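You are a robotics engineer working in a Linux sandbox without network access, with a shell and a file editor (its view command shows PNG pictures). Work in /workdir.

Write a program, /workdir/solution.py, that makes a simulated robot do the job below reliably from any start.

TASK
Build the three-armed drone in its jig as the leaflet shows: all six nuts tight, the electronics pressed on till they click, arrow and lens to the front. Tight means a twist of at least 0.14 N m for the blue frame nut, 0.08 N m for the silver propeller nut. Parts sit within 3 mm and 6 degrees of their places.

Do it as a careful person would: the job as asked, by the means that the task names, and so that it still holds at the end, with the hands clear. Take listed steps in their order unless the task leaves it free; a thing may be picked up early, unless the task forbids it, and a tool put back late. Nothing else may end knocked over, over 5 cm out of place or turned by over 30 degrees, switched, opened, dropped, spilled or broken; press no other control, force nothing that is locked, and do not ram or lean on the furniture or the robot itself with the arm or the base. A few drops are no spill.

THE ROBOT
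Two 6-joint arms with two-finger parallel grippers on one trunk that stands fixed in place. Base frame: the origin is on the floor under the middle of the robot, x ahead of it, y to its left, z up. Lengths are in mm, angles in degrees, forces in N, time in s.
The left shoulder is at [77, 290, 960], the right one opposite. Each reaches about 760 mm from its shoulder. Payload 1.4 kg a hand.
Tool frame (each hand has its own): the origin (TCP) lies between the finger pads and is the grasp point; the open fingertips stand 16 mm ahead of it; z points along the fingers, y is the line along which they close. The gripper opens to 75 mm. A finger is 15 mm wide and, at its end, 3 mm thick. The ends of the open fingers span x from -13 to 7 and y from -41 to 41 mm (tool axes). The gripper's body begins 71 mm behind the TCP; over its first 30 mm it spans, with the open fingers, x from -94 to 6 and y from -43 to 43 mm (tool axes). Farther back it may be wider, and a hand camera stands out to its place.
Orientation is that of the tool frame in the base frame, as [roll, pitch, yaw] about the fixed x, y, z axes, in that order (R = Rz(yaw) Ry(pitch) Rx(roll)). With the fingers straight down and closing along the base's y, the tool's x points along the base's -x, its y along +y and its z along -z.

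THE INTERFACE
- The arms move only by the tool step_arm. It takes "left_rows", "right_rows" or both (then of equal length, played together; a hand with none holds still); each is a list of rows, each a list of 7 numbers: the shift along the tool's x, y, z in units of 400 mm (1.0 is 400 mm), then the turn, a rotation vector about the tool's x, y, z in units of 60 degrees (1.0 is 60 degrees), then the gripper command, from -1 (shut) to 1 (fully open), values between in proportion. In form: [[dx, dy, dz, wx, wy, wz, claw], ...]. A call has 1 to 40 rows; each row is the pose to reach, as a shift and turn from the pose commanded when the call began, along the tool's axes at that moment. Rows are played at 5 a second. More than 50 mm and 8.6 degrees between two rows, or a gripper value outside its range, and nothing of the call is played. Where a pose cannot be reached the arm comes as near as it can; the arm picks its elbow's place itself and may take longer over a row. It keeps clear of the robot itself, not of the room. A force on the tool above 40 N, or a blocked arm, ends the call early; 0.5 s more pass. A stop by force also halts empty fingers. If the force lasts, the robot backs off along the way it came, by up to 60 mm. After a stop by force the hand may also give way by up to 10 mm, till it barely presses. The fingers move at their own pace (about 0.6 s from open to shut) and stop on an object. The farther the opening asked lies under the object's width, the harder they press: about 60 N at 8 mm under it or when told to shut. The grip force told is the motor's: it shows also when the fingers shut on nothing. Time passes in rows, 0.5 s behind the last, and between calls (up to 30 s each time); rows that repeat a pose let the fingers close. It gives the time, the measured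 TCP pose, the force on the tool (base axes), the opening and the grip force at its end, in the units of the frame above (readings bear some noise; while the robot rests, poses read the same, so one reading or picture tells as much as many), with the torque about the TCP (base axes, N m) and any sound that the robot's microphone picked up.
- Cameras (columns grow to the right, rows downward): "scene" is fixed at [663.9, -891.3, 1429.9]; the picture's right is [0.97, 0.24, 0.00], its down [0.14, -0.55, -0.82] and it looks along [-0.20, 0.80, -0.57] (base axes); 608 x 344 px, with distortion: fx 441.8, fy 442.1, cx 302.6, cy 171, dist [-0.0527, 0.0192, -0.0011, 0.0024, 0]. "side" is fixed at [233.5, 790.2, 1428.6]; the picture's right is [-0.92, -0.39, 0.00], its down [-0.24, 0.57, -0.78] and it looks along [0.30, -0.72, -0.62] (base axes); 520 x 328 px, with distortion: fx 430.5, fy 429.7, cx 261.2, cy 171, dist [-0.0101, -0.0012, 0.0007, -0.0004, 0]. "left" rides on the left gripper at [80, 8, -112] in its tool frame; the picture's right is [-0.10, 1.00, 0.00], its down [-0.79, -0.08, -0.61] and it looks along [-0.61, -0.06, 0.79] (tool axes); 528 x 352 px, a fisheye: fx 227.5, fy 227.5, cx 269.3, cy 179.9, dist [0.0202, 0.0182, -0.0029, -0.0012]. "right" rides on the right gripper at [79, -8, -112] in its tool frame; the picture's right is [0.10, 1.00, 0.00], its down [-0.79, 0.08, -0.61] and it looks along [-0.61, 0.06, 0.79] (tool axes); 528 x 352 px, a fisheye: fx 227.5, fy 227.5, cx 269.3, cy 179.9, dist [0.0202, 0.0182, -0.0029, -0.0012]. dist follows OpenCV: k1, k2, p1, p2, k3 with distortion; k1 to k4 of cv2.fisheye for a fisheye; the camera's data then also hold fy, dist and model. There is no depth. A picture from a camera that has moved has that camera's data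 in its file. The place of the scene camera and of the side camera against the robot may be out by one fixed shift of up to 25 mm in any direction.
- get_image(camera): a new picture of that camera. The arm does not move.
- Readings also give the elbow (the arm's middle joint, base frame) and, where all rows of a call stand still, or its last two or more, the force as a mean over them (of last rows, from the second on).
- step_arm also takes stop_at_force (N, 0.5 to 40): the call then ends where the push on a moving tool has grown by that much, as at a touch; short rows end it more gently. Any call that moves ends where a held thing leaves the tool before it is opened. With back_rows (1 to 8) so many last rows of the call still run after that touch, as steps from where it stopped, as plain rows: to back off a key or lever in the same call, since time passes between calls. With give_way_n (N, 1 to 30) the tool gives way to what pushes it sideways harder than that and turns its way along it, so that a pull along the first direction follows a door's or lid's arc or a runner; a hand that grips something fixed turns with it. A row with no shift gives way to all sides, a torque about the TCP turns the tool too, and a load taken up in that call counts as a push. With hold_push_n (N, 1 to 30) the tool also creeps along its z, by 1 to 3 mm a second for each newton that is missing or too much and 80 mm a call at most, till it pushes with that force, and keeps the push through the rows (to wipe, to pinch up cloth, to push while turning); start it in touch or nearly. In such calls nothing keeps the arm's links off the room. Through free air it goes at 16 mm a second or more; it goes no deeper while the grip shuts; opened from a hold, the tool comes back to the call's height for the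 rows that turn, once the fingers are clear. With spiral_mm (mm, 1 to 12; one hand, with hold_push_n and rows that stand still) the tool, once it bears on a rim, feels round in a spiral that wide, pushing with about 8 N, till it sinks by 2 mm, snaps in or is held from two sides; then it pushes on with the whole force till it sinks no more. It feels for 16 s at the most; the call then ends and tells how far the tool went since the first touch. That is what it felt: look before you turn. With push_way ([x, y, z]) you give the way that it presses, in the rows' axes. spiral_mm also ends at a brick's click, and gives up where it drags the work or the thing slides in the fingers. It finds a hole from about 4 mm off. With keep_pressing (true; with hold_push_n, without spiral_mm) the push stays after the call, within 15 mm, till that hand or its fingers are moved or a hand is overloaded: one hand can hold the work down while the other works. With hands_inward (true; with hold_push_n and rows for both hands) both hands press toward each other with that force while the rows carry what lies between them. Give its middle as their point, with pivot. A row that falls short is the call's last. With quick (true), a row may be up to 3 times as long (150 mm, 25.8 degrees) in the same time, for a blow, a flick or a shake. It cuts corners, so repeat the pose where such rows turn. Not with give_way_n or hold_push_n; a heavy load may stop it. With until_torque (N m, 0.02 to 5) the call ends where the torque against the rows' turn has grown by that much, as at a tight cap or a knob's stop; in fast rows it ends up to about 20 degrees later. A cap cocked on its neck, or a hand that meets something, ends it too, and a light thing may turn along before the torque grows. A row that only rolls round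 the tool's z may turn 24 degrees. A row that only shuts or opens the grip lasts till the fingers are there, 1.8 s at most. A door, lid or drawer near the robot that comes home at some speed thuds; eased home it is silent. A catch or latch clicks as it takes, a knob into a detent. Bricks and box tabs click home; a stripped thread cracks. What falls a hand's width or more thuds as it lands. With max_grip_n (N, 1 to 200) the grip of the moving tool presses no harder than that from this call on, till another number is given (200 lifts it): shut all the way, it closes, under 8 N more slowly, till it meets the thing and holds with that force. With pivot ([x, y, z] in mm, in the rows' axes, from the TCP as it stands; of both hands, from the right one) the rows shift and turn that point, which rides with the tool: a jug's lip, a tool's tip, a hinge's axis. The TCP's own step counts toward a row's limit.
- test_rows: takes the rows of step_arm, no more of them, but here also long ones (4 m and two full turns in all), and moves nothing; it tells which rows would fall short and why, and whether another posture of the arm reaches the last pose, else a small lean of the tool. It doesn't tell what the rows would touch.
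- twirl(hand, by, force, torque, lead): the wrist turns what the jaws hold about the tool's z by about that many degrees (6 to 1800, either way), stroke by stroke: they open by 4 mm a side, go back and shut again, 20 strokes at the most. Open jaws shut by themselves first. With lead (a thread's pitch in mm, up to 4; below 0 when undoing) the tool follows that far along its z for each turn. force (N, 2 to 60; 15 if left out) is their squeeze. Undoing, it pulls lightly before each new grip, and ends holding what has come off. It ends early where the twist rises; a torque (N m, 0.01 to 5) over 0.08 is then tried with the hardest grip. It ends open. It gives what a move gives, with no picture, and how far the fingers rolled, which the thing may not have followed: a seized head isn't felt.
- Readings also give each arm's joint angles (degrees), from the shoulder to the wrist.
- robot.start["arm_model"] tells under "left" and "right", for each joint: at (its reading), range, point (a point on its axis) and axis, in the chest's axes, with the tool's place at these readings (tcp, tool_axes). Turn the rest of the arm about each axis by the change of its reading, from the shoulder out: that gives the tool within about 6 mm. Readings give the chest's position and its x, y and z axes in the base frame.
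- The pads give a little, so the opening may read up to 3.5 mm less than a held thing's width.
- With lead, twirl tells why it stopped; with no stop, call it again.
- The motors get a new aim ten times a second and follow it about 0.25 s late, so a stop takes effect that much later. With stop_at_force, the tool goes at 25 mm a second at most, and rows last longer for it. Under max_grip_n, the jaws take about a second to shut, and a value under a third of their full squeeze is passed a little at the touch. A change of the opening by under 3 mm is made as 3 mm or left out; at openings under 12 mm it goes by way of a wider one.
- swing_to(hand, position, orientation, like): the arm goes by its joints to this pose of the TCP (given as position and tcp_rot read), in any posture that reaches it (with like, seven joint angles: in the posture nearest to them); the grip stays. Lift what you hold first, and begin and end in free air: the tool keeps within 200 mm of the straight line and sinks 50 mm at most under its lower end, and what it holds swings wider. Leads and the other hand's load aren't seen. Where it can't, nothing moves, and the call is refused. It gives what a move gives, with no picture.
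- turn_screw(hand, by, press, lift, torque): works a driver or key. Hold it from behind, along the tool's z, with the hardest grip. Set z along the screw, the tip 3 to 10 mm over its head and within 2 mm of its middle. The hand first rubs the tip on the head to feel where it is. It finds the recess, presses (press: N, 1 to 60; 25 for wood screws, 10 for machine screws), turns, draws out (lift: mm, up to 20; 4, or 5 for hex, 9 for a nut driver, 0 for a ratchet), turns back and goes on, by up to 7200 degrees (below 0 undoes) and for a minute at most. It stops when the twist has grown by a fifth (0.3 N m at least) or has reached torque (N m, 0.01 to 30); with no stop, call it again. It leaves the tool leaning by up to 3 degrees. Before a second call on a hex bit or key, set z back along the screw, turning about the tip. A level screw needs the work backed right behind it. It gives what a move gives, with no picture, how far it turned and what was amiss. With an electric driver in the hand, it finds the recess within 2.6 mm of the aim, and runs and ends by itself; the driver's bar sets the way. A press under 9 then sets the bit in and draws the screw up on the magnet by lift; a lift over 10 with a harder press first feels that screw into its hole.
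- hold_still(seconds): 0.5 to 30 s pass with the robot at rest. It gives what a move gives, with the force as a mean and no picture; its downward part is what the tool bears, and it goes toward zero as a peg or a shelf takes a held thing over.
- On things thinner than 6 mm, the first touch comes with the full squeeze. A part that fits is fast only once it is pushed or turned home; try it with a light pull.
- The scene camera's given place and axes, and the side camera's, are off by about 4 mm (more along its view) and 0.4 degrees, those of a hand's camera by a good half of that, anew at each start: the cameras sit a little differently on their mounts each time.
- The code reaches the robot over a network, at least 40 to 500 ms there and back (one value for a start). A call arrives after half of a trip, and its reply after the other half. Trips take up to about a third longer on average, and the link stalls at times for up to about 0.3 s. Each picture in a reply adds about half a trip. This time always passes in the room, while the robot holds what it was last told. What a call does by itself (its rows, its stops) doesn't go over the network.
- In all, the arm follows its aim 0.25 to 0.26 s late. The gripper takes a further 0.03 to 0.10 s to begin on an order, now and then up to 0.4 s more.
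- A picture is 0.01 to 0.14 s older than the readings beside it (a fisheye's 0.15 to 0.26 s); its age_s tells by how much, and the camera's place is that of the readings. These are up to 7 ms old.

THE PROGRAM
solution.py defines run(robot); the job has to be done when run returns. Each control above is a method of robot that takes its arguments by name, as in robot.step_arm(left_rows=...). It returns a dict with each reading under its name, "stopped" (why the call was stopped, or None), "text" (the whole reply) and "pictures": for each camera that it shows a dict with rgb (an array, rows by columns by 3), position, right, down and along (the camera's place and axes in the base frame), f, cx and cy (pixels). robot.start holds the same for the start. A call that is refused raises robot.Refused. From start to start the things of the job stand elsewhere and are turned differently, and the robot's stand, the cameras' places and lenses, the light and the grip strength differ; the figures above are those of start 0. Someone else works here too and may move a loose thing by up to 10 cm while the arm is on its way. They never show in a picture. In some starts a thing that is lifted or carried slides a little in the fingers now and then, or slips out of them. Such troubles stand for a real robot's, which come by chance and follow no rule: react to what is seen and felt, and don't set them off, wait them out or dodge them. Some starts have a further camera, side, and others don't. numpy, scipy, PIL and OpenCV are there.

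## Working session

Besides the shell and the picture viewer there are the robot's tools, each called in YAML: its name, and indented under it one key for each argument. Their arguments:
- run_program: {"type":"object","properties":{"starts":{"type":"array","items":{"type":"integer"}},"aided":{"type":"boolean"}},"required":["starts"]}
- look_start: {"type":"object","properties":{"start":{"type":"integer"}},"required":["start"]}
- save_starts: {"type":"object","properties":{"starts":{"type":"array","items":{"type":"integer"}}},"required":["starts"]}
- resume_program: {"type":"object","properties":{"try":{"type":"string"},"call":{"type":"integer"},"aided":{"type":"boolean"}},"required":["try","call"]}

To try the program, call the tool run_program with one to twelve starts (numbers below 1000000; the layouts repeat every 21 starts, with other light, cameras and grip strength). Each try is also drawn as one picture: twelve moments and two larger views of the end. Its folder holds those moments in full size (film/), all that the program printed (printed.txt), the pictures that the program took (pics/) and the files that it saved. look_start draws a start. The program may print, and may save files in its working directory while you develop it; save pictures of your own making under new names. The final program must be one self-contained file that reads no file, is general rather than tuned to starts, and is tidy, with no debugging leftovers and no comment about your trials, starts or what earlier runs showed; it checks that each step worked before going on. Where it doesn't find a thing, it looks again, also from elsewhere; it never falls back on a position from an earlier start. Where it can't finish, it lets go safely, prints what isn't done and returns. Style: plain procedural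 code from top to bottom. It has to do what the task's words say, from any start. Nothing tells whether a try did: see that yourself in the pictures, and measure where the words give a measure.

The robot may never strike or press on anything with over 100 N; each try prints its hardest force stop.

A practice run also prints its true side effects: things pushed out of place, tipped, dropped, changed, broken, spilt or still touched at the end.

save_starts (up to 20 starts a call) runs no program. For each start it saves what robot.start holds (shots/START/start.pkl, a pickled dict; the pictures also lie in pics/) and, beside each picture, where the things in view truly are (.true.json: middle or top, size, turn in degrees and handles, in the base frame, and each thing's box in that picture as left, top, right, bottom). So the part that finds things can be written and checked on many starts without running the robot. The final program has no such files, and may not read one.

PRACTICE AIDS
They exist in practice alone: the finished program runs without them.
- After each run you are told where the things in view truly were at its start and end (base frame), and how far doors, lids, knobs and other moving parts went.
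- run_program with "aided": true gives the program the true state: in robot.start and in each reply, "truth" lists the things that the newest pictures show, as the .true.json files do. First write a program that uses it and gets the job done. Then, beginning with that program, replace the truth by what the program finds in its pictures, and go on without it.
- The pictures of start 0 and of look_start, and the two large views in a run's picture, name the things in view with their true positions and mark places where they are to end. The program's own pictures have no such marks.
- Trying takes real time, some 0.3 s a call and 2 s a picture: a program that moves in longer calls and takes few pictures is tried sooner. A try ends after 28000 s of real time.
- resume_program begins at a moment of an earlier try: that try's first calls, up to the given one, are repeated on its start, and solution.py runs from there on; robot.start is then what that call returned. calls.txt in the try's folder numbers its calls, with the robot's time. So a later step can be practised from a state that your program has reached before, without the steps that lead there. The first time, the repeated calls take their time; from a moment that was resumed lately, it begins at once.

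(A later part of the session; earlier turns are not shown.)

```bash
cd /workdir; cat src/a_base.py src/c_models.py src/f_motion.py
```

```text
import functools
import itertools

import cv2
import numpy as np
from scipy.linalg import block_diag
from scipy.spatial import KDTree
from scipy.spatial.transform import Rotation

# ---------------------------------------------------------------- poses (4 x 4 matrices; mm and degrees)

UP = np.array([0.0, 0.0, 1.0])


def pose(place=(0, 0, 0), turn=(0, 0, 0)):
    """A pose from a place and a rotation vector."""
    out = np.eye(4)
    out[:3, :3] = cv2.Rodrigues(np.radians(np.array(turn, float)))[0]
    out[:3, 3] = place
    return out


def inverse(a):
    out = np.eye(4)
    out[:3, :3] = a[:3, :3].T
    out[:3, 3] = -a[:3, :3].T @ a[:3, 3]
    return out


def carry(a, points):
    return np.asarray(points, float) @ a[:3, :3].T + a[:3, 3]


def turn_of(a):
    return Rotation.from_matrix(a[:3, :3]).as_rotvec(degrees=True)


def heading(a):
    return np.degrees(np.arctan2(a[1, 0] - a[0, 1], a[0, 0] + a[1, 1]))


def lean(a):
    return np.degrees(np.arccos(np.clip(a[2, 2], -1, 1)))


def about(point, shift=(0, 0, 0), turn=(0, 0, 0)):
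    """The motion that turns about a point and then shifts."""
    return pose(np.add(point, shift), turn) @ pose(-np.asarray(point, float))


def unit(v):
    return v / (np.linalg.norm(v, axis=-1, keepdims=True) + 1e-12)


def wrap(angle, period=360.0):
    return (angle + period / 2) % period - period / 2

# ---------------------------------------------------------------- the kit (drone axes: x to the tail, z up)

MAT, WOOD, CARBON, STEEL, SILVER = (128, 128, 128), (205, 178, 125), (58, 58, 60), (160, 160, 160), (160, 152, 138)
BLUE, NAVY, RED, YELLOW, WHITE = (35, 95, 180), (45, 42, 110), (195, 40, 35), (215, 180, 30), (215, 215, 215)
GREEN, PURPLE, BRASS, BLACK, ORANGE = (35, 125, 60), (120, 70, 180), (160, 110, 35), (25, 25, 27), (230, 105, 35)
MAT_TOP, MAT_MIDDLE, MAT_HALF = 742.0, np.array([21.5, 7]), np.array([197.5, 367])
SYMMETRY = {"frame nut": 24, "battery": 2, "receiver": 2, "antenna": 24, "GPS": 24, "propeller": 2, "propeller nut": 24}
KIT = {"arm": 3, "plate": 1, "propeller": 3, "battery": 1, "controller": 1, "camera": 1, "frame nut": 3, "receiver": 1,
       "antenna": 1, "GPS": 1, "propeller nut": 3}
LONG = ("arm", "plate", "propeller")
STUDS = [(0, 44), (0, -44), (64, 0)]
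PINS = [(0, 20), (0, -20), (40, 0)]
POCKETS = {"camera": (-76, 6, 8, 9.5), "battery": (-42, 0, 14, 27), "controller": (2, 0, 17, 17),
           "receiver": (38, 15, 7, 9)}


def chamfered(x0, x1, y, c):
    return np.array([[x0 + c, -y], [x1 - c, -y], [x1, c - y], [x1, y - c], [x1 - c, y], [x0 + c, y], [x0, y - c], [x0, c - y]])


def peg(radius, z0, z1, colour, x=0.0, y=0.0, trust=0.5):
    return [rod(radius, z0, z1 - 2, colour, x, y, trust=trust), rod(radius, z1 - 2, z1, colour, x, y, radius / 2, trust=0)]


def bore(radius, z, x=0.0, y=0.0, trust=1.0):
    return rod(radius, z - 1, z + 0.05, (14, 14, 20), x, y, trust=trust)


def jig_shape():
    solids = [solid(rect(-64.2, 64.2, -36.3, 36.3), -0.5, 5, WOOD), solid(rect(-18.3, 18.3, -135.2, 135.2), -0.5, 5, WOOD),
              solid(rect(60, 155.2, -18.3, 18.3), -0.5, 5, WOOD)]
    solids += [solid(rect(x - 10, x + 10, y - 10, y + 10), 5, 30, WOOD) for x, y in ((0, 118), (0, -118), (138.2, 0))]
    solids += [solid(rect(x - 8.2, x + 8.2, y - 8.2, y + 8.2), 5, 27.5, (135, 135, 130), trust=0.3)
               for x in (-50, 50) for y in (-22, 22)]
    return shape(solids)


def rest_shape():
    """The wooden rest for the upper plate, which is fixed to the mat beside the jig."""
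    return shape([solid(rect(x0, x1, 266 - y, 266 + y), -0.5, top, WOOD, trust=0)
                  for x0, x1, y, top in ((-104, -96, 24, 8), (-96, 6, 5, 4), (6, 14, 24, 8))])


def table_shape():
    """The table top as it shows round the mat."""
    (x0, y0), (x1, y1) = MAT_MIDDLE - MAT_HALF, MAT_MIDDLE + MAT_HALF
    return shape([solid(side, -4, -3, (106, 84, 62), trust=0) for side in (
        rect(x0 - 90, x0, y0, y1), rect(x1, x1 + 90, y0, y1), rect(x0 - 90, x1 + 90, y0 - 90, y0), rect(x0 - 90, x1 + 90, y1, y1 + 90))])


def lower_plate_shape():
    solids = [solid(chamfered(-61.8, 75.6, 29.8, 2.5), 27.5, 30, CARBON), solid(rect(-11.8, 11.8, -55.7, 55.7), 27.5, 30, CARBON)]
    for stud, pin in zip(STUDS, PINS):
        solids += peg(2.5, 30, 55.5, STEEL, *stud) + [rod(2, 30, 38.4, STEEL, *pin, trust=0.4)]
    return shape(solids)


def plate_shape():
    solids = [solid(rect(-89.9, 75.9, -29.9, 29.9), 0, 2.5, CARBON), solid(rect(-11.9, 11.9, -55.9, 55.9), 0, 2.5, CARBON),
              *peg(2, 2.5, 36, BLACK, 38, -19, 1), rod(4.2, 2.5, 6, BRASS, -78, -21), rod(2.5, 6, 14.5, BRASS, -78, -21)]
    solids += [bore(2.5, 2.5, x, y, 0.3) for x, y in STUDS]
    for x, y, a, b in POCKETS.values():
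        a, b = a + 0.5, b + 0.5
        solids += [solid(side, 2.5, 7, (84, 84, 88), trust=0.3) for side in (
            rect(x - a - 1.8, x - a, y - b - 1.8, y + b + 1.8), rect(x + a, x + a + 1.8, y - b - 1.8, y + b + 1.8),
            rect(x - a, x + a, y - b - 1.8, y - b), rect(x - a, x + a, y + b, y + b + 1.8))]
    return shape(solids)


def propeller_shape():
    half = np.array([[5, 4.7], [15, 7.3], [27, 7.6], [40, 6.1], [47, 4.1], [50.5, 1]])
    blade = np.r_[half * [1, -1], half[::-1]]
    return shape([rod(7, 0, 8, ORANGE), bore(2, 8)] + [
        solid(blade, -0.4, 0.4, ORANGE, at=pose(turn=[0, 0, a]) @ pose([0, 0, 3.5], [17, 0, 0])) for a in (0, 180)])


SHAPES = {
    "jig": jig_shape(), "rest": rest_shape(), "table": table_shape(), "lower plate": lower_plate_shape(), "plate": plate_shape(), "propeller": propeller_shape(),
    "arm": shape([solid(rect(-32, 74, -7, 7), 0, 8.8, NAVY), rod(13.3, 0, 8.8, NAVY, 82), rod(10.5, 8.8, 21.5, BLACK, 82, trust=0.3),
                  rod(11.6, 21.5, 24.4, RED, 82), *peg(2.6, 24.4, 44.5, STEEL, 82), solid(rect(29.8, 54, -5.9, 5.9), 8.8, 12.8, RED),
                  solid(rect(40.3, 44.1, -7.1, 7.1), 0, 13.4, YELLOW), bore(2.1, 8.8), bore(2.1, 8.8, -24)]),
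    "frame nut": shape([rod(8.6, 0.7, 11.8, BLUE), rod(7, 0, 0.7, BLUE, trust=0), bore(2.3, 11.8)]),
    "propeller nut": shape([rod(8.1, 0, 11, (132, 127, 116)), rod(8.1, 11, 16, SILVER, top=5.5),
                            rod(5.5, 16, 19, SILVER, top=1.5)], faint=True),
    "controller": shape([solid(chamfered(-17, 17, 17, 1.5), 0, 14, WHITE), solid(rect(-0.5, 11.3, -3.6, 3.6), 13, 14.1, RED),
                         solid(np.array([[-12.7, 0], [-0.5, -10.4], [-0.5, 10.4]]), 13, 14.1, RED)]),
    "battery": shape([solid(chamfered(-13.8, 13.8, 26.6, 1), 0, 17.5, YELLOW)]),
    "camera": shape([solid(rect(-8, 8, -9.3, 9.3), 0, 20.8, RED), rod(5.5, 8, 17.3, (35, 35, 35), at=pose([0, 0, 13.8], [0, -90, 0]))]),
    "receiver": shape([solid(rect(-6.8, 6.8, -8.8, 8.8), 0, 14, GREEN)]),
    "antenna": shape([rod(5.7, 0, 8, BRASS), rod(1.8, 8, 36.5, BLACK), rod(7.3, 36.5, 48, PURPLE), rod(7.3, 48, 51, PURPLE, top=4, trust=0.3)]),
    "GPS": shape([rod(5.3, 0, 10, BLACK), rod(12.7, 10, 16, (35, 35, 35)), rod(12.7, 16, 19.5, (40, 40, 40), top=9.7)]),
}


# Turns after which a part that has been tipped over comes to rest. Each such rest counts as a kind of its own.
TIPS = {"arm": [(96, -5, 0), (-96, -5, 0)], "frame nut": [(0, 90, 0)], "propeller nut": [(0, 90, 0)], "antenna": [(0, 87.5, 0)],
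        "GPS": [(0, 54, 0), (0, 90, 0), (0, 180, 0)], "battery": [(0, 90, 0), (90, 0, 0)], "receiver": [(90, 0, 0)],
        "propeller": [(90, 0, 0)], "controller": [(0, 180, 0), (0, 90, 0), (0, -90, 0), (90, 0, 0), (-90, 0, 0)],
        "camera": [(0, -42, 0), (0, 90, 0), (90, 0, 0), (-90, 0, 0), (0, 180, 0)]}


def resting(form, turn):
    """The pose in which a shape lies on the ground, over the origin, after a turn."""
    points = carry(pose(turn=turn), np.r_[form["a"], form["b"]])
    return pose([*-(points.min(0) + points.max(0))[:2] / 2, -points[:, 2].min()], turn)


def tipped_shape(kind, turn):
    """A tipped shape, with the motion after which it falls upright when let go, or on its side if it is upside down."""
    form, left_over = SHAPES[kind], 0.6 if 180 in turn else 0.18 * (kind != "antenna")
    rest, better = resting(form, turn), resting(form, np.multiply(turn, left_over))
    return dict(merged([(form, rest)]), faint=form["faint"], rest=rest, righted=better @ inverse(rest))


SHAPES.update({f"{kind}, tipped by {turn}": tipped_shape(kind, turn) for kind in TIPS for turn in TIPS[kind]})


def upright(kind):
    return kind.split(",")[0]


def finger_shape(opening):
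    """The two fingers as the cameras show them, and the gripper's body, in the tool's axes."""
    solids = [solid(rect(-94, 14, -62, 62), -130, -62, (62, 62, 62), trust=0)]
    for side in (1, -1):
        tip, waist, root = (rect(x, 6.8, *sorted((side * (opening / 2 + a), side * (opening / 2 + b))))
                            for x, a, b in ((-4.3, 0, 2.1), (-25.3, 0, 6.9), (-66, 3.1, 29)))
        solids += [solid(waist, -12.8, 13.9, (62, 62, 62), tip), solid(root, -62, -12.8, (62, 62, 62), waist, trust=0.3)]
    return shape(solids)

# ---------------------------------------------------------------- moving and looking with a hand
# The readings differ from the true pose by six joint offsets, sag at three joints and a shift of the whole arm.
# One Kalman filter learns these for both arms, and the jig's x, y and heading, from pictures of the jig.

ERRORS = np.array([0, -0.35, 0.5, 0, 0, 0, 0.5, -0.4, 0.9, 0, 0, 1.5])
ERRORS_SPREAD = np.array([0.7, 0.5, 0.5, 2.2, 1.8, 2, 0.2, 0.2, 0.25, 15, 8, 4])
ERRORS_DRIFT = np.array([0.04, 0.04, 0.04, 0.08, 0.08, 0.08, 0.02, 0.02, 0.02, 0.15, 0.15, 0.15])
OWN = {"left": slice(3, 15), "right": slice(15, 27)}
PLAY = np.array([0.15, 0.12, 0.15, 0.25, 0.25, 0.3])
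STIFFNESS = np.array([1400, 1400, 1400, 175, 175, 175])  # N mm per degree


class Setback(Exception):
    """A step did not work; the text tells why."""


def gap(a, b):
    """Shift and turn from pose b to pose a."""
    return np.r_[a[:3, 3] - b[:3, 3], turn_of(a @ inverse(b))]


def raised(at, height):
    return pose([0, 0, height]) @ at


def take_readings(job, reply):
    heard = " ".join(line for line in reply.get("text", "").splitlines() if line.startswith("heard"))
    job["clicks"] += heard.count("snap") + heard.count("click") - heard.count("pop")
    for hand in HANDS:
        if hand + "_position" in reply:
            read = pose(reply[hand + "_position"])
            read[:3, :3] = Rotation.from_euler("xyz", reply[hand + "_tcp_rot"], degrees=True).as_matrix()
            job[hand].update(read=read, width=reply[hand + "_gripper_width"], force=np.array(reply[hand + "_ft_force"]),
                             torque=np.array(reply[hand + "_wrist_torque"]), joints=list(reply[hand + "_joint angles"]))


def joint_errors(q, errors):
    wrist = 0.5 * np.sin(np.radians(q[1] + q[2] + q[3]))
    elbow = 0.63 * np.sin(np.radians(q[1] + q[2] - BEND)) + wrist
    return errors[:6] + np.r_[0, errors[6:9] * [0.66 * np.sin(np.radians(q[1])) + elbow, elbow, 2 * wrist], 0, 0]


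def true_pose(job, hand, read=None, model=None):
    read, errors = job[hand]["read"] if read is None else read, (job["model"] if model is None else model)[OWN[hand]]
    q = joints_for(hand, read)[0]
    return pose(errors[9:]) @ tool_for(hand, q + joint_errors(q, errors)) @ inverse(tool_for(hand, q)) @ read


def wish(job, hand):
    """The true pose that the present command stands for."""
    return true_pose(job, hand, job[hand]["aim"])


def command_for(job, hand, at):
    """The command for a true pose; never quite at full stretch, where the arm strays from its readings."""
    errors = job["model"][OWN[hand]]
    at = pose(-errors[9:]) @ at
    q = read = joints_for(hand, pose(max(2.5 - joints_for(hand, at)[1], 0) * toward_shoulder(hand, at)) @ at)[0]
    for _ in range(2):
        read = q - joint_errors(read, errors)
    return tool_for(hand, read)


def line(a, b, step=40.0, turn=7.0):
    """Poses in a straight line from a (left out) to b."""
    way = gap(b, a)
    n = int(max(np.linalg.norm(way[:3]) / step, np.linalg.norm(way[3:]) / turn)) + 1
    return [about(a[:3, 3], way[:3] * k / n, way[3:] * k / n) @ a for k in range(1, n + 1)]


def move(job, hand, way, **options):
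    """Plays a way of true tool poses as rows; a number in it sets the opening. Tells whether all rows were played."""
    arm = job[hand]
    aims, longest = [(arm["aim"], arm["opening"])], 3 if options.get("quick") else 1
    for step in way:
        aim, opening = aims[-1]
        aims += [(at, opening) for at in line(aim, command_for(job, hand, step), 48 * longest, 8.3 * longest)
                 ] if np.ndim(step) else [(aim, step)]
    for first in range(1, len(aims), 40):
        steps = [(inverse(arm["aim"]) @ aim, opening) for aim, opening in aims[first:first + 40]]
        rows = [np.r_[at[:3, 3] / 400, turn_of(at) / 60, np.clip(opening / 37.5 - 1, -1, 1)].tolist() for at, opening in steps]
        reply = job["robot"].step_arm(**{hand + "_rows": rows}, **options)
        take_readings(job, reply)
        arm["aim"], arm["opening"] = aims[first + len(steps) - 1]
        short = bool(reply["stopped"]) or any("out of reach" in name for name in reply)
        if short:
            aim_at(job, hand, arm["read"])
        if reply["stopped"] and not aim_at(job, other(hand), job[other(hand)]["aim"]):
            job[other(hand)]["aim"] = job[other(hand)]["read"]
        if arm["held"] and arm["opening"] == 0 and ("left the tool" in reply["text"] or arm["width"] < 0.5 * arm["held"]["width"] - 1):
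            part, arm["held"] = arm["held"], None
            forget(job, part, true_pose(job, hand)[:3, 3])
            raise Setback(f"the {part['kind']} slipped out of the fingers")
        if "meet the other arm" in reply["text"] and arm["opening"] < job[other(hand)]["opening"] == 75:
            at = wish(job, other(hand))
            slide_to(job, other(hand), pose(25 * unit(gap(at, arm["read"])[:3] * [1, 1, 0]) + 15 * UP) @ at, 10)
        if short:
            return False
    return True


def aim_at(job, hand, at):
    """Sets a hand's command outright, since a stop leaves that of both hands unknown. Tells whether that was allowed."""
    job[hand]["aim"], turn = at, Rotation.from_matrix(at[:3, :3]).as_euler("xyz", degrees=True)
    try:
        take_readings(job, job["robot"].swing_to(hand=hand, position=at[:3, 3].tolist(), orientation=turn.tolist(), like=job[hand]["joints"]))
        return True
    except job["robot"].Refused:
        say("REFUSED", hand, __import__("sys").exc_info()[1])  #DBG
        return False


def forget(job, part, place):
    """Strikes a part from the list of known ones, and notes where to look for it first."""
    job["parts"] = [p for p in job["parts"] if p is not part]
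    job["lost"].append(place)


def pushed(hand, at, point, force):
    """The pose to wish for so that a hand that is stopped at a pose pushes with a force (a vector) at a point."""
    q, tip = joints_for(hand, at)[0], pose(carry(inverse(at), point))
    return tool_for(hand, q + force @ np.degrees(rates_of(lambda q: tool_for(hand, q) @ tip, q)[:3]) / STIFFNESS)


def slide_to(job, hand, at, step=40.0, rest=0, **options):
    return move(job, hand, line(wish(job, hand), at, step) + [at] * rest, **options)


def find_mount(job, hand, picture):
    """The camera's pose on its hand, corrected by where the picture shows the fingers."""
    view, fingers = balance(make_view(picture)), finger_shape(job[hand]["width"])
    view["at"] = inverse(job[hand]["read"]) @ view["at"]
    at, share = fit([view], fingers, slide(view, fingers, np.eye(4), 8), [2, 2, 3, 0.25, 0.25, 0.25], reaches=(4, 3, 2, 1.5),
                       pivot=view["at"][:3, 3], prior=np.eye(4), axes=view["at"][:3, :3])
    return inverse(at) @ view["at"] if share > 0.4 else view["at"]


def place_view(job, view, tool):
    arm = job[view["hand"]]
    view.update(tool=tool, at=tool @ arm["mount"], near=[(finger_shape(view["width"]), tool)])


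def snap(job, hand, picture=None):
    """A picture of a hand's camera, placed by the readings."""
    if picture is None:
        reply = job["robot"].get_image(camera=hand)
        take_readings(job, reply)
        picture = reply["pictures"][hand]
    view = make_view(picture)
    view.update(hand=hand, read=job[hand]["read"], width=job[hand]["width"], seen=None)
    place_view(job, view, true_pose(job, hand))
    return balance(view, job["jig"], bodies(job, near=view["tool"][:3, 3]) + carried(job, view))


def bodies(job, *left_out, near=None, radius=260):
    """Shapes and poses of the fixtures and of the parts that stand somewhere."""
    out = [(SHAPES[p["kind"]], p["at"]) for p in job["parts"] if p["state"] != "held"
           and not any(p is q for q in left_out) and (near is None or np.linalg.norm(p["at"][:3, 3] - near) < radius)]
    return out if job["jig"] is None else [(SHAPES["jig"], job["jig"]), (SHAPES["rest"], job["jig"])] + out


def carried(job, view):
    part = job[view["hand"]]["held"]
    return [(SHAPES[part["kind"]], view["tool"] @ part["grip"])] if part else []


def rates_of(function, x):
    base = function(x)
    return np.array([gap(function(x + 0.01 * d), base) / 0.01 for d in np.eye(len(x))]).T


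def learn(job, mismatch, cov):
    """Updates the model so that a pair of poses that depend on it agrees, unless they are far too far apart."""
    rates = rates_of(lambda model: mismatch(model)[0], job["model"]) - rates_of(lambda model: mismatch(model)[1], job["model"])
    error, weight = gap(*mismatch(job["model"])), np.linalg.inv(rates @ job["doubt"] @ rates.T + cov)
    if error @ weight @ error < 60:
        gain = job["doubt"] @ rates.T @ weight
        job.update(model=job["model"] - gain @ error, doubt=job["doubt"] - gain @ rates @ job["doubt"])
        LEARNT.update({hand: job["model"][OWN[hand]] for hand in HANDS})
    else: say("OUTLIER", error)  #DBG


def jig_pose(model):
    return pose([model[0], model[1], MAT_TOP + 1], [0, 0, model[2]])


def goal_of(seat):
    return seat["base"]["at"] @ pose(seat["place"], [0, 0, seat["yaw"]])


def offset(kind, at, goal):
    """Shift and turn from a part's pose to a goal; round parts and propellers may have any heading."""
    miss = gap(goal, at)
    if SYMMETRY.get(kind, 1) > 2 or kind == "propeller":
        miss[3:] = np.degrees(np.cross(at[:3, 2], goal[:3, 2]))
    return miss


def play_of(job, part):
    """The freedom of a part of the drone: its play on its seat, and not far from where it was seen last."""
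    pivot, axes = part["at"][:3, 3], job["jig"][:3, :3]
    way, stay = freedom(pivot, part["play"], axes), freedom(pivot, [0.7, 0.7, 1, 1.5, 1.5, 1], axes)
    pull = way["stiff"] @ offset(part["kind"], part["at"], goal_of(part["seat"]))
    return dict(way, stiff=way["stiff"] + stay["stiff"], usual=np.linalg.solve(way["stiff"] + stay["stiff"], pull))


def sight(job, views, wide=False):
    """Fits views and the drone's parts to the jig and to each other, and learns the arms' errors from that.

    Gives for each view the share of the jig's and the drone's edges that it shows where they should be.
    """
    drone, chains = [p for p in job["parts"] if p["state"] == "fitted"], {}
    for part in sorted(drone, key=lambda p: p["at"][2, 3]):
        chains[id(part)] = chains.get(id(part["seat"]["base"]), []) + [play_of(job, part)]
    things = [(SHAPES["jig"], job["jig"], [])] + [(SHAPES[p["kind"]], p["at"], chains[id(p)]) for p in drone]
    whole = merged([thing[:2] for thing in things])
    hidden = [(SHAPES[p["kind"]], p["at"]) for p in job["parts"] if p["state"] == "loose"] + carried(job, views[0])
    hidden, ways = hidden + views[0]["near"] * (len(views) > 1), []
    for view in views:
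        way = freedom(view["tool"][:3, 3], [12, 12, 12, 5, 5, 5] if wide else [1.5, 1.5, 1.5, 0.7, 0.7, 0.7])
        turn = inverse(slide(view, whole, np.eye(4), *((36, hidden, (-5, -2.5, 0, 2.5, 5)) if wide else (8, hidden))))
        ways.append(dict(way, x=np.r_[carry(turn, way["pivot"]) - way["pivot"], turn_of(turn)]))
    shares, counts = adjust([(view, [way]) for view, way in zip(views, ways)], things, hidden,
                            (8, 6, 4, 3, 2, 1.5) if wide else (5, 3, 2, 1.5), 0.2)
    share = np.sum(shares * counts, 1) / np.maximum(counts.sum(1), 100)
    say("    sight", share, counts.sum(1).round(), *[w["x"] for w in ways])  #DBG
    if share[0] > 0.45:
        for part in drone:
            part["at"] = motion(chains[id(part)]) @ part["at"]
        for view, way, good in zip(views, ways, share > 0.45):
            if good:
                place_view(job, view, motion([way]) @ view["tool"])
                anchor(job, view, way["cov"])
    return share


def anchor(job, view, cov):
    """Learns from the pose that a view was found to have against the jig."""
    hand, seen = view["hand"], inverse(job["jig"]) @ view["tool"]
    play = rates_of(lambda q: tool_for(hand, q), joints_for(hand, view["read"])[0]) * PLAY
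    job["doubt"][OWN[hand], OWN[hand]] += np.diag(ERRORS_DRIFT ** 2)
    learn(job, lambda model: (jig_pose(model) @ seen, true_pose(job, hand, view["read"], model)),
          cov + play @ play.T + np.diag([0.2, 0.2, 0.2, 0.02, 0.02, 0.02]))
    view["seen"] = seen


def observe(job, hand):
    view = snap(job, hand)
    sight(job, [view])
    return view
```

```bash
cd /workdir; cat src/i_handling.py
```

```text
# ---------------------------------------------------------------- taking and putting parts

LEAD_IN = np.array([0.7, 0.5, -1.0, 0.5, 0.5, 0.7])
# How a part may have turned in the fingers (tool axes), how freely it is fitted from there, and how much better it must fit.
# Only a propeller can turn about other lines than the closing one, and the silver nut shows too faintly to tell.
SLIDES = [((0, 0, 0), (0.5, 1.5, 0.5), 0.06), *[((0, y, 0), (3, 10, 2), 0.15) for y in (0, -10, 10, -20, 20)]]
OWN_SLIDES = {"propeller": SLIDES + [((x, 0, z), (10, 10, 20), 0.25) for z in (0, -12, 12, -24, 24, -36, 36) for x in (0, -12, 12)],
              "propeller nut": []}
# Places to try round a peg, along and across the hand's heading; the cameras tell the first less well.
SEARCH = [(0, 0), (1.3, 0), (-1.3, 0), (0, 0), (2.2, 0.8), (-2.2, -0.8), (0, 1.2), (0, -1.2)]


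def refit_held(job, views, part):
    """Corrects a held part's pose in the fingers, also where it has slid. Only a second view tells its distance well."""
    form, tool, axes = SHAPES[part["kind"]], views[0]["tool"], views[0]["at"][:3, :3]
    others, prior, pinch = bodies(job, near=tool[:3, 3]), tool @ part["grip"], carry(tool, [1, 0, 11])
    at, share = fit(views[:1], form, prior, [0.5, 0.5, 0.1, 1, 0.3, 0.3], others, (3, 2, 1.5), pinch, prior, axes)
    for turn, turns, gain in OWN_SLIDES.get(part["kind"], SLIDES):
        if share < 0.9 * part["share"]:
            start = slide(views[0], form, about(pinch, turn=tool[:3, :3] @ turn) @ prior, 11, others)
            slid, more = fit(views[:1], form, start, [1.2, 0.7, 1.2, *turns], others, (5, 4, 3, 2, 1.5), pinch, prior, tool[:3, :3])
            if more > share + gain:
                at, share = slid, more
                say("    slid", gap(inverse(tool) @ at, inverse(tool) @ prior), share)  #DBG
    part["share"] = min(max(share, 0.55), 0.95 * part["share"] + 0.05 * share)
    if len(views) > 1:
        ray, best, views[1]["near"] = unit(pinch - views[0]["at"][:3, 3]), (0, at), views[1]["near"][:1] + views[0]["near"]
        for shift in (0, -2, 2, -4, 4):
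            trial, _ = fit(views, form, pose(shift * ray) @ at, [0.4, 0.4, 2, 0.7, 0.5, 0.5], others, (3, 2, 1.5), pinch, at, axes)
            good, count = (m[0, 0] for m in adjust([(views[1], [])], [(form, trial, [freedom(pinch, np.zeros(6))])], others, (1.5,)))
            score = good * count / (count + 15) - 0.01 * abs(shift)
            best = (score, trial) if score > best[0] else best
        say("    depth", best[0], count, (best[1] - at)[:3, 3] @ ray)  #DBG
        at = best[1] if best[0] > 0.15 else at
    part["grip"] = inverse(tool) @ at
    say("    held", gap(part["grip"], inverse(tool) @ prior), share)  #DBG


def tip_height(tool):
    return carry(tool, [[7, 0, 15], [-5, 0, 15]])[:, 2].min()


def descend(job, hand, at, height=16.0, lead=0.0, **options):
    """Comes down slowly onto a pose; with a lead, each joint turns the same way at the end, whatever its friction."""
    way = line(above(hand, at, height), at, 2.5)
    for k, share in enumerate(lead * np.clip(1 - np.arange(len(way)) / 5, 0, 1)):
        way[k] = tool_for(hand, joints_for(hand, way[k])[0] + share * LEAD_IN)
    return move(job, hand, line(wish(job, hand), way[0], 12) + way + [at], **options)


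def reach_round(job, hand, part, grasp):
    """Brings the open fingers round a part, touching the ground once for its height. Gives the last view."""
    trim, drop, foot = np.array([0, 0, -2.5]), None, carry(part["at"], SHAPES[part["kind"]]["a"])[:, 2].min()
    flat = grasp["blade"] or foot < MAT_TOP + 2.5 and lean(part["at"]) < 2.5
    ground = foot if flat and not grasp["blade"] else ground_under(job, carry(tool_on(part["at"], grasp), [7, 0, 15]))
    hover, slant = 14, 1 - tool_on(part["at"], grasp)[2, 2] ** 2
    for attempt in range(7):
        goal = tool_on(part["at"], grasp)
        clear = 0 if grasp["blade"] else tip_height(goal) - ground
        touch = not hover and flat and clear < (12 if drop is None else 2)
        descend(job, hand, pose(np.r_[trim[:2], -clear - 10] if touch else trim) @ above(hand, goal, hover), 26 if touch else 16)
        view = snap(job, hand)
        drop = ground - tip_height(view["tool"]) if touch else drop
        if abs(drop or 0) > 7:
            raise Setback(f"the fingers stop on something beside the {part['kind']}")
        place_view(job, view, raised(view["tool"], drop or 0))
        if in_view(job, part, view):
            part["share"] = refit(job, part, [view], [2, 2, 0.1 + slant, 0.5, 0.5, 2] if flat else [3, 3, 2, 1, 1, 2], 6)
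        miss = gap(above(hand, tool_on(part["at"], grasp), hover), view["tool"])[:3]
        say("  miss", miss, part["share"], drop, clear)  #DBG
        if part["share"] < 0.3:
            job["in_vain"].append(part)
            raise Setback(f"the {part['kind']} is not where it was")
        off = np.abs([miss @ np.cross(view["tool"][:3, 1], UP), miss @ view["tool"][:3, 1], miss[2] * (clear >= 2)])
        if not hover and (off < np.array([1.5 + 2.5 * slant * (not grasp["blade"]), 1.8, 1.0]) + 0.25 * attempt).all():
            return view
        trim = trim + (np.r_[0.6 * miss[:2], -drop] if touch else 0.6 * miss)
        hover *= off[1] > 4
    raise Setback(f"the fingers do not get round the {part['kind']}")


def take(job, hand, part, grasp, alike):
    """Picks a part up with a grasp, and from then on counts it as held with an alike one. A grasp that fails loses merit."""
    arm, before, form = job[hand], part["at"], SHAPES[part["kind"]]
    park(job, other(hand))
    travel(job, hand, above(hand, tool_on(before, grasp), 45), min(grasp["width"] + 14, 75))
    view = observe(job, hand)
    share = part["share"] = refit(job, part, [view], [6, 6, 1.5, 1, 1, 5], 14)
    say("take", part["kind"], hand, grasp["name"], share, gap(part["at"], before), part["at"][:3, 3])  #DBG
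    truth(job, part["at"][:3, 3])  #DBG
    if share < 0.45 or np.linalg.norm(gap(part["at"], before)[:2]) > 12:
        job["in_vain"].append(part)
        raise Setback(f"the {part['kind']} is not where it was")
    if strike_gone(job, view):
        raise Setback(f"something near the {part['kind']} has been moved")
    stake = 3 * np.array([g["way"][0] == grasp["way"][0] and abs(g["way"][1] - grasp["way"][1]) <= 10 for g in form["grasps"]])
    form["merit"] -= stake
    seen = inverse(reach_round(job, hand, part, grasp)["tool"]) @ tool_on(part["at"], grasp)
    for force in (6, 200) if grasp["rough"] else (200,):
        move(job, hand, [0, 0], max_grip_n=force)
    say("  width", arm["width"], gap(seen, np.eye(4)))  #DBG
    if not (0 if grasp["blade"] else 0.3 if grasp["rough"] else 0.9) * grasp["width"] - 3 < arm["width"] < grasp["width"] + 3:
        raise Setback(f"the fingers did not close on the {part['kind']}")
    form["merit"] += stake * (not grasp["blade"])
    grip = pose(seen[:3, 3] * [1, 0, 1], turn_of(seen) * [0, 1, 0]) @ inverse(rolled_back(alike) @ alike["tool"])
    part.update(state="held", grip=grip, width=arm["width"], at=tool_on(part["at"], grasp) @ grip)
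    arm["held"] = part
    slide_to(job, hand, above(hand, true_pose(job, hand), 20), 5)
    if not grasp["rough"]:
        refit_held(job, [snap(job, hand)], part)


def let_go(job, hand):
    arm, part = job[hand], job[hand]["held"]
    part.update(state="loose", at=true_pose(job, hand) @ part["grip"])
    arm["held"] = None
    back_off(job, hand, 9 if arm["width"] > 1.5 else 22)


def back_off(job, hand, wider=9):
    """Stops bearing on anything, opens the fingers a little and raises them."""
    at, opening = true_pose(job, hand), min(job[hand]["width"] + wider, 75)
    move(job, hand, [at, at, opening, opening], max_grip_n=200)
    slide_to(job, hand, above(hand, at, 35), 5)


def put_down(job, hand, stage):
    """Sets the held part down on the mat, and notes that it has to be found anew."""
    part = job[hand]["held"]
    at = stage @ inverse(part["grip"])
    park(job, other(hand))
    travel(job, hand, above(hand, at, 16))
    descend(job, hand, raised(at, -9 if job[hand]["width"] > 1.5 else -4), 20)
    say("  put down", gap(true_pose(job, hand), at), job[hand]["force"])  #DBG
    let_go(job, hand)
    forget(job, part, stage[:3, 3])


def comb(job, hand, part, tools, force):
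    """Draws the tips of shut fingers, bearing down with a force, along a way that moves a part."""
    say("COMB", part["kind"], hand, carry(inverse(part["at"]), carry(tools[0], [1, 0, 15])), lean(tools[0] @ pose(turn=[0, 180, 0])))  #DBG
    park(job, other(hand))
    travel(job, hand, above(hand, tools[0], 45), 0)
    descend(job, hand, above(hand, tools[0], 22), 14)
    view, before = observe(job, hand), part["at"]
    if refit(job, part, [view], [6, 6, 0.3, 0.7, 0.7, 5], 14) > 0.3 and np.linalg.norm(gap(part["at"], before)[:2]) < 12:
        tools = pose((gap(part["at"], before) + gap(true_pose(job, hand), view["tool"]))[:3] * [1, 1, 0]) @ tools
        descend(job, hand, raised(tools[0], -5), 26)
        say("  comb down", gap(true_pose(job, hand), tools[0]), gap(part["at"], before))  #DBG
        snap(job, hand)  #DBG
        move(job, hand, [pushed(hand, tool, carry(tool, [1, 0, 15]), -force * UP) for tool in (tools[0], tools[0], *tools)])
        say("  combed", gap(true_pose(job, hand), tools[-1]), job[hand]["force"])  #DBG
        snap(job, hand)  #DBG
    back_off(job, hand, 0)
    forget(job, part, part["at"][:3, 3])


def look_both(job, hand, both=True):
    """Pictures of a hand's camera and, if asked, of the other one, fitted to the jig, the drone and what the hand holds."""
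    views, part = [snap(job, name) for name in (hand, other(hand))[:1 + both]], job[hand]["held"]
    if sight(job, views)[0] < 0.45 and sight(job, views, True).max() < 0.3:
        raise Setback("the drone does not look as it should")
    if part:
        refit_held(job, views, part)
    say("    drone", gap(inverse(job["jig"]) @ job["parts"][0]["at"], np.eye(4)))  #DBG
    return views


def misfit(job, hand, seat, slant=np.eye(4), anew=True):
    """Shift and turn that would bring the held part onto its seat, as the cameras show both, and the part's place."""
    part = job[hand]["held"]
    at = (look_both(job, hand, "twist" not in seat)[0] if anew else observe(job, hand))["tool"] @ part["grip"]
    miss = offset(part["kind"], at, slant @ raised(goal_of(seat), seat["rest"]))
    say("  misfit", job["robot"].n, miss, "F", job[hand]["force"], "lag", gap(job[hand]["read"], job[hand]["aim"])[:3], "at", carry(inverse(job["jig"]), at[:3, 3]))  #DBG
    return miss, at[:3, 3]


def line_up(job, hand, seat, slant=np.eye(4)):
    """Holds the part right over its seat, with the other hand watching unless it is a nut. Gives the wish that would seat it."""
    height, part = seat["entry"] + 4.5, job[hand]["held"]
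    at = raised(slant @ goal_of(seat) @ inverse(part["grip"]), seat["rest"] + height - 2.5)
    travel(job, hand, above(hand, at, 22))
    watch = None if "twist" in seat else best_watch(job, hand, part, raised(at, -2), height)
    if watch is not None:
        travel(job, other(hand), watch, 75)
        say("  watch", watch[:3, 3], gap(true_pose(job, other(hand)), watch))  #DBG
    for gain in (1.0, 0.7, 0.5):
        descend(job, hand, at, 20, 1)
        miss, place = misfit(job, hand, seat, slant)
        miss[2] += height
        at = about(place, gain * miss[:3], gain * miss[3:]) @ wish(job, hand)
        if np.linalg.norm(miss[:2]) < 1.5 and np.abs(miss[2:]).max() < 1.5:
            break
    return raised(at, -height)


def onto_peg(job, hand, seat):
    """Lowers the held part onto its peg, hop by hop where it stays on the tip. Gives the last misfit."""
    home, entry, entered = line_up(job, hand, seat), seat["entry"], False
    across = unit(home[:3, 1] * [1, 1, 0])
    for along, aside in SEARCH:
        if not entered:
            descend(job, hand, raised(home, entry - 4.5), 25, 1)
            miss, place = misfit(job, hand, seat)
        if entered or miss[2] > 2.2 - entry:
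            if entered:
                slide_to(job, hand, raised(home, 12), 2.5)
            slide_to(job, hand, raised(home, -3.5), 2.5, 1)
            miss, place = misfit(job, hand, seat)
            entered = miss[2] > 12 - entry
        if is_down(seat, miss):
            break
        shift = miss[:3] * [1, 1, 0] + (along * np.cross(across, UP) + aside * across) * (not entered)
        home = about(place, 0.7 * shift, 0.7 * miss[3:] * UP) @ home
    return miss


def onto_thread(job, hand, seat):
    """Rests a nut on its screw beside the hole, to learn how high it is held, and feels for the hole. Tells whether it sank."""
    home, part, entry = line_up(job, hand, seat), job[hand]["held"], seat["entry"]
    across = unit(home[:3, 1] * [1, 1, 0])
    beside = np.array([pose(side * across) @ raised(home, entry - 5) for side in (4.5, -4.5)])
    descend(job, hand, beside[room(beside, obstacles(job), part["width"], part["width"])[0].argmax()], 20, 1)
    error = np.clip(misfit(job, hand, seat, anew=False)[0][2] + entry, -4, 4)
    say("  TIP", error)  #DBG
    truth(job, goal_of(seat)[:3, 3], "nut")  #DBG
    home, part["grip"] = raised(home, -error), pose(error * UP @ home[:3, :3]) @ part["grip"]
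    for span in (7, 8, 8):
        descend(job, hand, raised(home, -2.5), 20, 1)
        miss, place = misfit(job, hand, seat, anew=False)
        if miss[2] < -entry / 2:
            at = pose(miss[:3] * [1, 1, 0]) @ pushed(hand, true_pose(job, hand), place, -3 * UP)
            move(job, hand, [pose(span * np.sin(a) * np.cross(across, UP) + 0.6 * span * np.sin(8 * a) * across) @ at
                             for a in np.linspace(0, 2 * np.pi, 33)])
            slide_to(job, hand, raised(true_pose(job, hand), -5), 2.5, 1)
            say("  WIGGLE")  #DBG
            miss = misfit(job, hand, seat, anew=False)[0]
        truth(job, goal_of(seat)[:3, 3], "nut")  #DBG
        if miss[2] > -entry / 2 and np.linalg.norm(miss[:2]) < 6.5:
            return True
    return False


def into_pocket(job, hand, seat, choice):
    """Dips a corner of the held part into its pocket, pushes it into the pocket's corner and levels it. Gives the misfit."""
    part, goal, (a, b), ways = job[hand]["held"], raised(goal_of(seat), seat["rest"]), POCKETS[seat["kind"]][2:], []
    points = obstacles(job)
    for x, y in itertools.product((1, -1), repeat=2):
        corner, way, turn = carry(goal, [x * a, y * b, 0]), goal[:3, :3] @ [x, y, 0], goal[:3, :3] @ np.degrees([-y / b, x / a, 0])
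        tool = raised(about(corner, -1.7 * way, turn) @ goal @ inverse(part["grip"]), seat["entry"] - 2)
        free = min(*room(tool[None], points, part["width"], part["width"])[0], 5) + reach_rating(hand, tool, 25, 3)
        ways.append((free, corner, way, turn))
    _, corner, way, turn = sorted(ways, key=lambda entry: -entry[0])[choice % 3]
    say("  corner", [round(w[0], 1) for w in ways], way)  #DBG
    descend(job, hand, raised(line_up(job, hand, seat, about(corner, -1.7 * way, turn)), seat["entry"] - 5), 25, 1)
    at, shares = true_pose(job, hand), [*np.linspace(0, 1, 8), 1]
    move(job, hand, [pushed(hand, at, corner, 2.2 * share * way - 1.2 * UP) for share in shares])
    at = true_pose(job, hand)
    move(job, hand, [pushed(hand, about(corner, turn=-share * turn) @ at, corner, (2 - 1.5 * share) * way - (1 + 3 * share) * UP)
                     for share in shares])
    return misfit(job, hand, seat)[0]


def is_down(seat, miss):
    return miss[2] > -seat.get("fall", min(3.5, 0.5 * seat["entry"])) and np.linalg.norm(miss[:2]) < 3


def insert(job, hand, seat):
    """Brings the held part down on its seat, and presses it home if it has to click."""
    clicks = job["clicks"]
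    for attempt in range(5 if seat["kind"] in POCKETS else 2):
        if "twist" in seat:
            if onto_thread(job, hand, seat):
                return
            continue
        miss = into_pocket(job, hand, seat, attempt) if seat["kind"] in POCKETS else onto_peg(job, hand, seat)
        if seat["clicks"] and job["clicks"] == clicks and (is_down(seat, miss) or np.linalg.norm(miss[:2]) < 1.2):
            press(job, hand, seat, 23)
            miss = miss if job["clicks"] > clicks else misfit(job, hand, seat)[0]
        if job["clicks"] > clicks or is_down(seat, miss):
            return
    raise Setback(f"the {seat['kind']} does not go onto its seat")


# ---------------------------------------------------------------- pressing parts home

def on_nose(seat):
    return seat["place"][0] < -55


def best_hold(job, hand, beside):
    """The pose in which a hand best holds a motor, clear of the other hand at a pose, and that motor's place; or None."""
    points, motors = obstacles(job), [carry(seat["part"]["at"], [82, 0, 18]) for seat in job["seats"] if seat["kind"] == "arm"]
    tools = np.array([pinch_at(motor, bearing(hand, motor) + yaw, pitch)
                      for motor in motors for yaw in range(-105, 106, 15) for pitch in (*range(-10, 51, 10), 54, 58)])
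    free = np.minimum(apart(hand, tools, beside[None]), apart(hand, raised(tools, 40), beside[None]))
    rating = reach_rating(hand, tools, 15, 8) + np.where(free > 20, np.minimum(free, 50) / 5, -np.inf) + 5 * -tools[:, 2, 2]
    for k in np.argsort(-rating)[:np.isfinite(rating).sum()]:
        if room(np.array([above(hand, tools[k], height) for height in (0, 15, 30)]), points, 27, 40)[0].min() > 1.5:
            say("  hold", hand, k * len(motors) // len(tools), free[k], rating[k])  #DBG
            return tools[k], motors[k * len(motors) // len(tools)]
    return None


def hold_down(job, hand):
    """Takes hold of a motor and bears on it, so that a push on the nose does not tip the drone. Tells whether it does."""
    tool, motor = best_hold(job, hand, true_pose(job, other(hand))) or (None, None)
    if tool is None or not route(job, hand, above(hand, tool, 40), 40):
        return False
    travel(job, hand, above(hand, tool, 40), 40)
    descend(job, hand, raised(tool, -2), 30)
    move(job, hand, [0, 0], max_grip_n=200)
    if not 18 < job[hand]["width"] < 28:
        back_off(job, hand, 25)
        return False
    at = true_pose(job, hand)
    move(job, hand, [pushed(hand, at, motor, -force * UP) for force in (*range(2, 13, 2), 12)])
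    state(job, hand, "  holding")  #DBG
    return True


def press(job, hand, seat, most):
    """Pushes straight down on a seat, harder and harder up to a force, until there is a click. Tells whether it could."""
    if on_nose(seat) and not hold_down(job, other(hand)):
        return False
    point, at, force, played, clicks = goal_of(seat)[:3, 3], true_pose(job, hand), 2, True, job["clicks"]
    while played and force < most and job["clicks"] == clicks:
        played = move(job, hand, [pushed(hand, at, point, -(force + more) * UP) for more in (1, 2, 3, 3)])
        force += 3
        say("  press", force, gap(true_pose(job, hand), at), job[hand]["force"])  #DBG
    move(job, hand, [pushed(hand, at, point, -less * UP) for less in (*range(force * played, 2, -3), 2, 2)])
    say("  unloaded", gap(true_pose(job, hand), at), job[hand]["force"])  #DBG
    if on_nose(seat):
        back_off(job, other(hand))
    return True


def press_on_top(job, seat):
    """Presses a part that rests on its seat with the tips of shut fingers; on the nose, so that the other hand can hold."""
    part, ways = seat["part"], []
    top, points = carry(part["at"], [0, 0, SHAPES[part["kind"]]["a"][:, 2].max()]), obstacles(job, part)
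    for hand in HANDS:
        tools = np.array([tool_at(top, bearing(hand, top) + yaw, pitch) @ pose([-1 - 6 * np.tanh(pitch / 8), 0, -15])
                          for yaw in (0, -30, 30, -60, 60) for pitch in range(0, 51, 10)])
        rating = reach_rating(hand, tools, 30, 8) + np.minimum(room(tools, points, 0, 0)[0], 5) + 10 * -tools[:, 2, 2]
        ways += [(rating[k], hand, tools[k]) for k in np.argsort(-rating)[:min(np.isfinite(rating).sum(), 8)]]
    ways.sort(key=lambda entry: -entry[0])
    hand, tool = next(((hand, tool) for _, hand, tool in ways if not on_nose(seat) or best_hold(job, other(hand), tool)), (None, None))
    if hand is None:
        raise Setback(f"no way to press the {part['kind']}")
    say("TOP PRESS", hand)  #DBG
    park(job, other(hand))
    travel(job, hand, above(hand, tool, 30), 0)
    descend(job, hand, raised(tool, 8), 20, 1)
    miss = gap(tool, observe(job, hand)["tool"])[:3] * [1, 1, 0]
    descend(job, hand, pose(miss - 5 * UP) @ tool, 28, 1)
    if not press(job, hand, seat, 30):
        raise Setback("the drone could not be held down")
    slide_to(job, hand, above(hand, true_pose(job, hand), 35), 5)


# ---------------------------------------------------------------- tightening nuts

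def best_stroke(job, part, place):
    """The hand and the tool poses, 5 degrees apart, of the longest clockwise stroke round a nut, well clear of farther things."""
    level = [dict(p, at=goal_of(p["seat"])) if p["kind"] == "plate" and "seat" in p else p for p in job["parts"] if p is not part]
    points, best = obstacles(dict(job, parts=level)), (-np.inf, None, None)
    points = points[np.linalg.norm(points - place, axis=1) < 220]
    farther = points[np.linalg.norm(points - place, axis=1) > 40]
    for hand, pitch in itertools.product(HANDS, range(0, 56, 5)):
        tools = np.array([pinch_at(place + part["seat"]["pinch"] * UP, bearing(hand, place) + yaw, pitch) for yaw in range(150, -151, -5)])
        tools, clear = tools @ pose([1.5, 0, 0]), np.zeros(len(tools))
        usable = np.minimum(ease(hand, tools), ease(hand, raised(tools, 12)) + 4) > 10
        usable[usable] = np.min(room(tools[usable], points, 15, 27), 0) > 1.5
        clear[usable] = room(tools[usable], farther, 15, 27)[0]
        for least in (1.5, 3.5, 5.5):
            for first, last in np.flatnonzero(np.diff(np.r_[0, clear > least, 0])).reshape(-1, 2):
                count = min(last - first, 39)
                first, worth = np.clip(11, first, last - count), count - pitch / 5 + 4 * least
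                if count > 5 and worth > best[0]:
                    best = (worth, hand, tools[first:first + count])
    return best[1:]


def paced(hand, tools):
    """Poses along a way (its first left out) between which no joint turns faster than the hand can follow."""
    q = joints_for(hand, tools)[0]
    effort = np.r_[0, np.cumsum((np.abs(np.diff(q, axis=0)) / [5, 5, 6, 7, 8, 20]).max(1))]
    return [tool_for(hand, [np.interp(share, effort, joint) for joint in q.T]) for share in np.linspace(0, effort[-1], int(effort[-1]) + 2)[1:]]


def round_nut(job, seat, part):
    """Brings open fingers round a nut. Gives the hand, its stroke, and a shift that makes up for the arm's lag."""
    place = goal_of(seat)[:3, 3]
    hand, stroke = best_stroke(job, part, place)
    if hand is None:
        raise Setback(f"no room to turn the {part['kind']}")
    say("stroke", hand, len(stroke) * 5, lean(stroke[0] @ pose(turn=[0, 180, 0])))  #DBG
    park(job, other(hand))
    travel(job, hand, above(hand, stroke[0], 30), 27)
    descend(job, hand, raised(stroke[0], -1), 25)
    view = observe(job, hand)
    trim = np.r_[gap(stroke[0], true_pose(job, hand))[:2], max(2 - lean(stroke[0] @ pose(turn=[0, 180, 0])) / 6, -2)]
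    say("  at nut", gap(view["tool"], stroke[0]), trim)  #DBG
    stroke = pose(goal_of(seat)[:3, 3] - place - gap(view["tool"], true_pose(job, hand))[:3]) @ stroke
    descend(job, hand, pose(trim) @ stroke[0], 10)
    return hand, stroke, trim


def tighten(job, seat, part):
    """Runs a nut down in a light grip, and slowly in a firm one at the end, until it twice stands against the twist asked for."""
    hand, stroke, trim = round_nut(job, seat, part)
    arm, k, twist, firm, slow = job[hand], min(len(stroke) - 1, 10), np.inf, 0, 4 * (seat["turned"] > 0)
    move(job, hand, paced(hand, pose(trim) @ stroke[:k + 1]), quick=True)
    twists = []  #DBG
    for _ in range(130):
        if k >= len(stroke) - 2 or twist >= seat["twist"]:
            move(job, hand, [27, *paced(hand, pose(trim) @ stroke[k::-1])], quick=True)
            say("  back", gap(stroke[0], true_pose(job, hand))[:3], trim)  #DBG
            trim, k = np.clip(trim + 0.4 * gap(stroke[0], true_pose(job, hand))[:3], -3, [3, 3, 4]), 0
        way = pose(trim) @ stroke[k:]
        if slow:
            played = move(job, hand, [0, *paced(hand, way[:2]), *paced(hand, way[1:3])], max_grip_n=seat["squeeze"][1])
        else:
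            played = move(job, hand, [0] + paced(hand, way), quick=True, max_grip_n=seat["squeeze"][0], until_torque=0.09)
        steps = max(np.argmin([np.linalg.norm(gap(at, wish(job, hand))[3:]) for at in way]), 1)
        seat["turned"], k, twist = seat["turned"] + 5 * steps * (arm["width"] > 10), k + steps, arm["torque"][2]
        firm = (firm + (twist >= seat["twist"])) * (slow > 0)
        slow = 2 if not played or twist >= seat["twist"] / 2 else max(slow - 1, 0)
        twists.append(twist)  #DBG
        say("  stroke", seat["turned"], k, "w", arm["width"], "T", arm["torque"], "F", arm["force"], gap(true_pose(job, hand), stroke[k]), slow)  #DBG
        if arm["width"] < 10:
            raise Setback(f"the fingers lost the {part['kind']}")
        if firm == 2 or seat["turned"] > 14 * 360:
            break
    if firm < 2:
        raise Setback(f"the {part['kind']} does not get tight")
    say("TIGHT", seat["turned"], "free %.2f" % np.median(twists[:-4] or [0]), np.array(twists[-5:]))  #DBG
    back_off(job, hand)
    return hand
```

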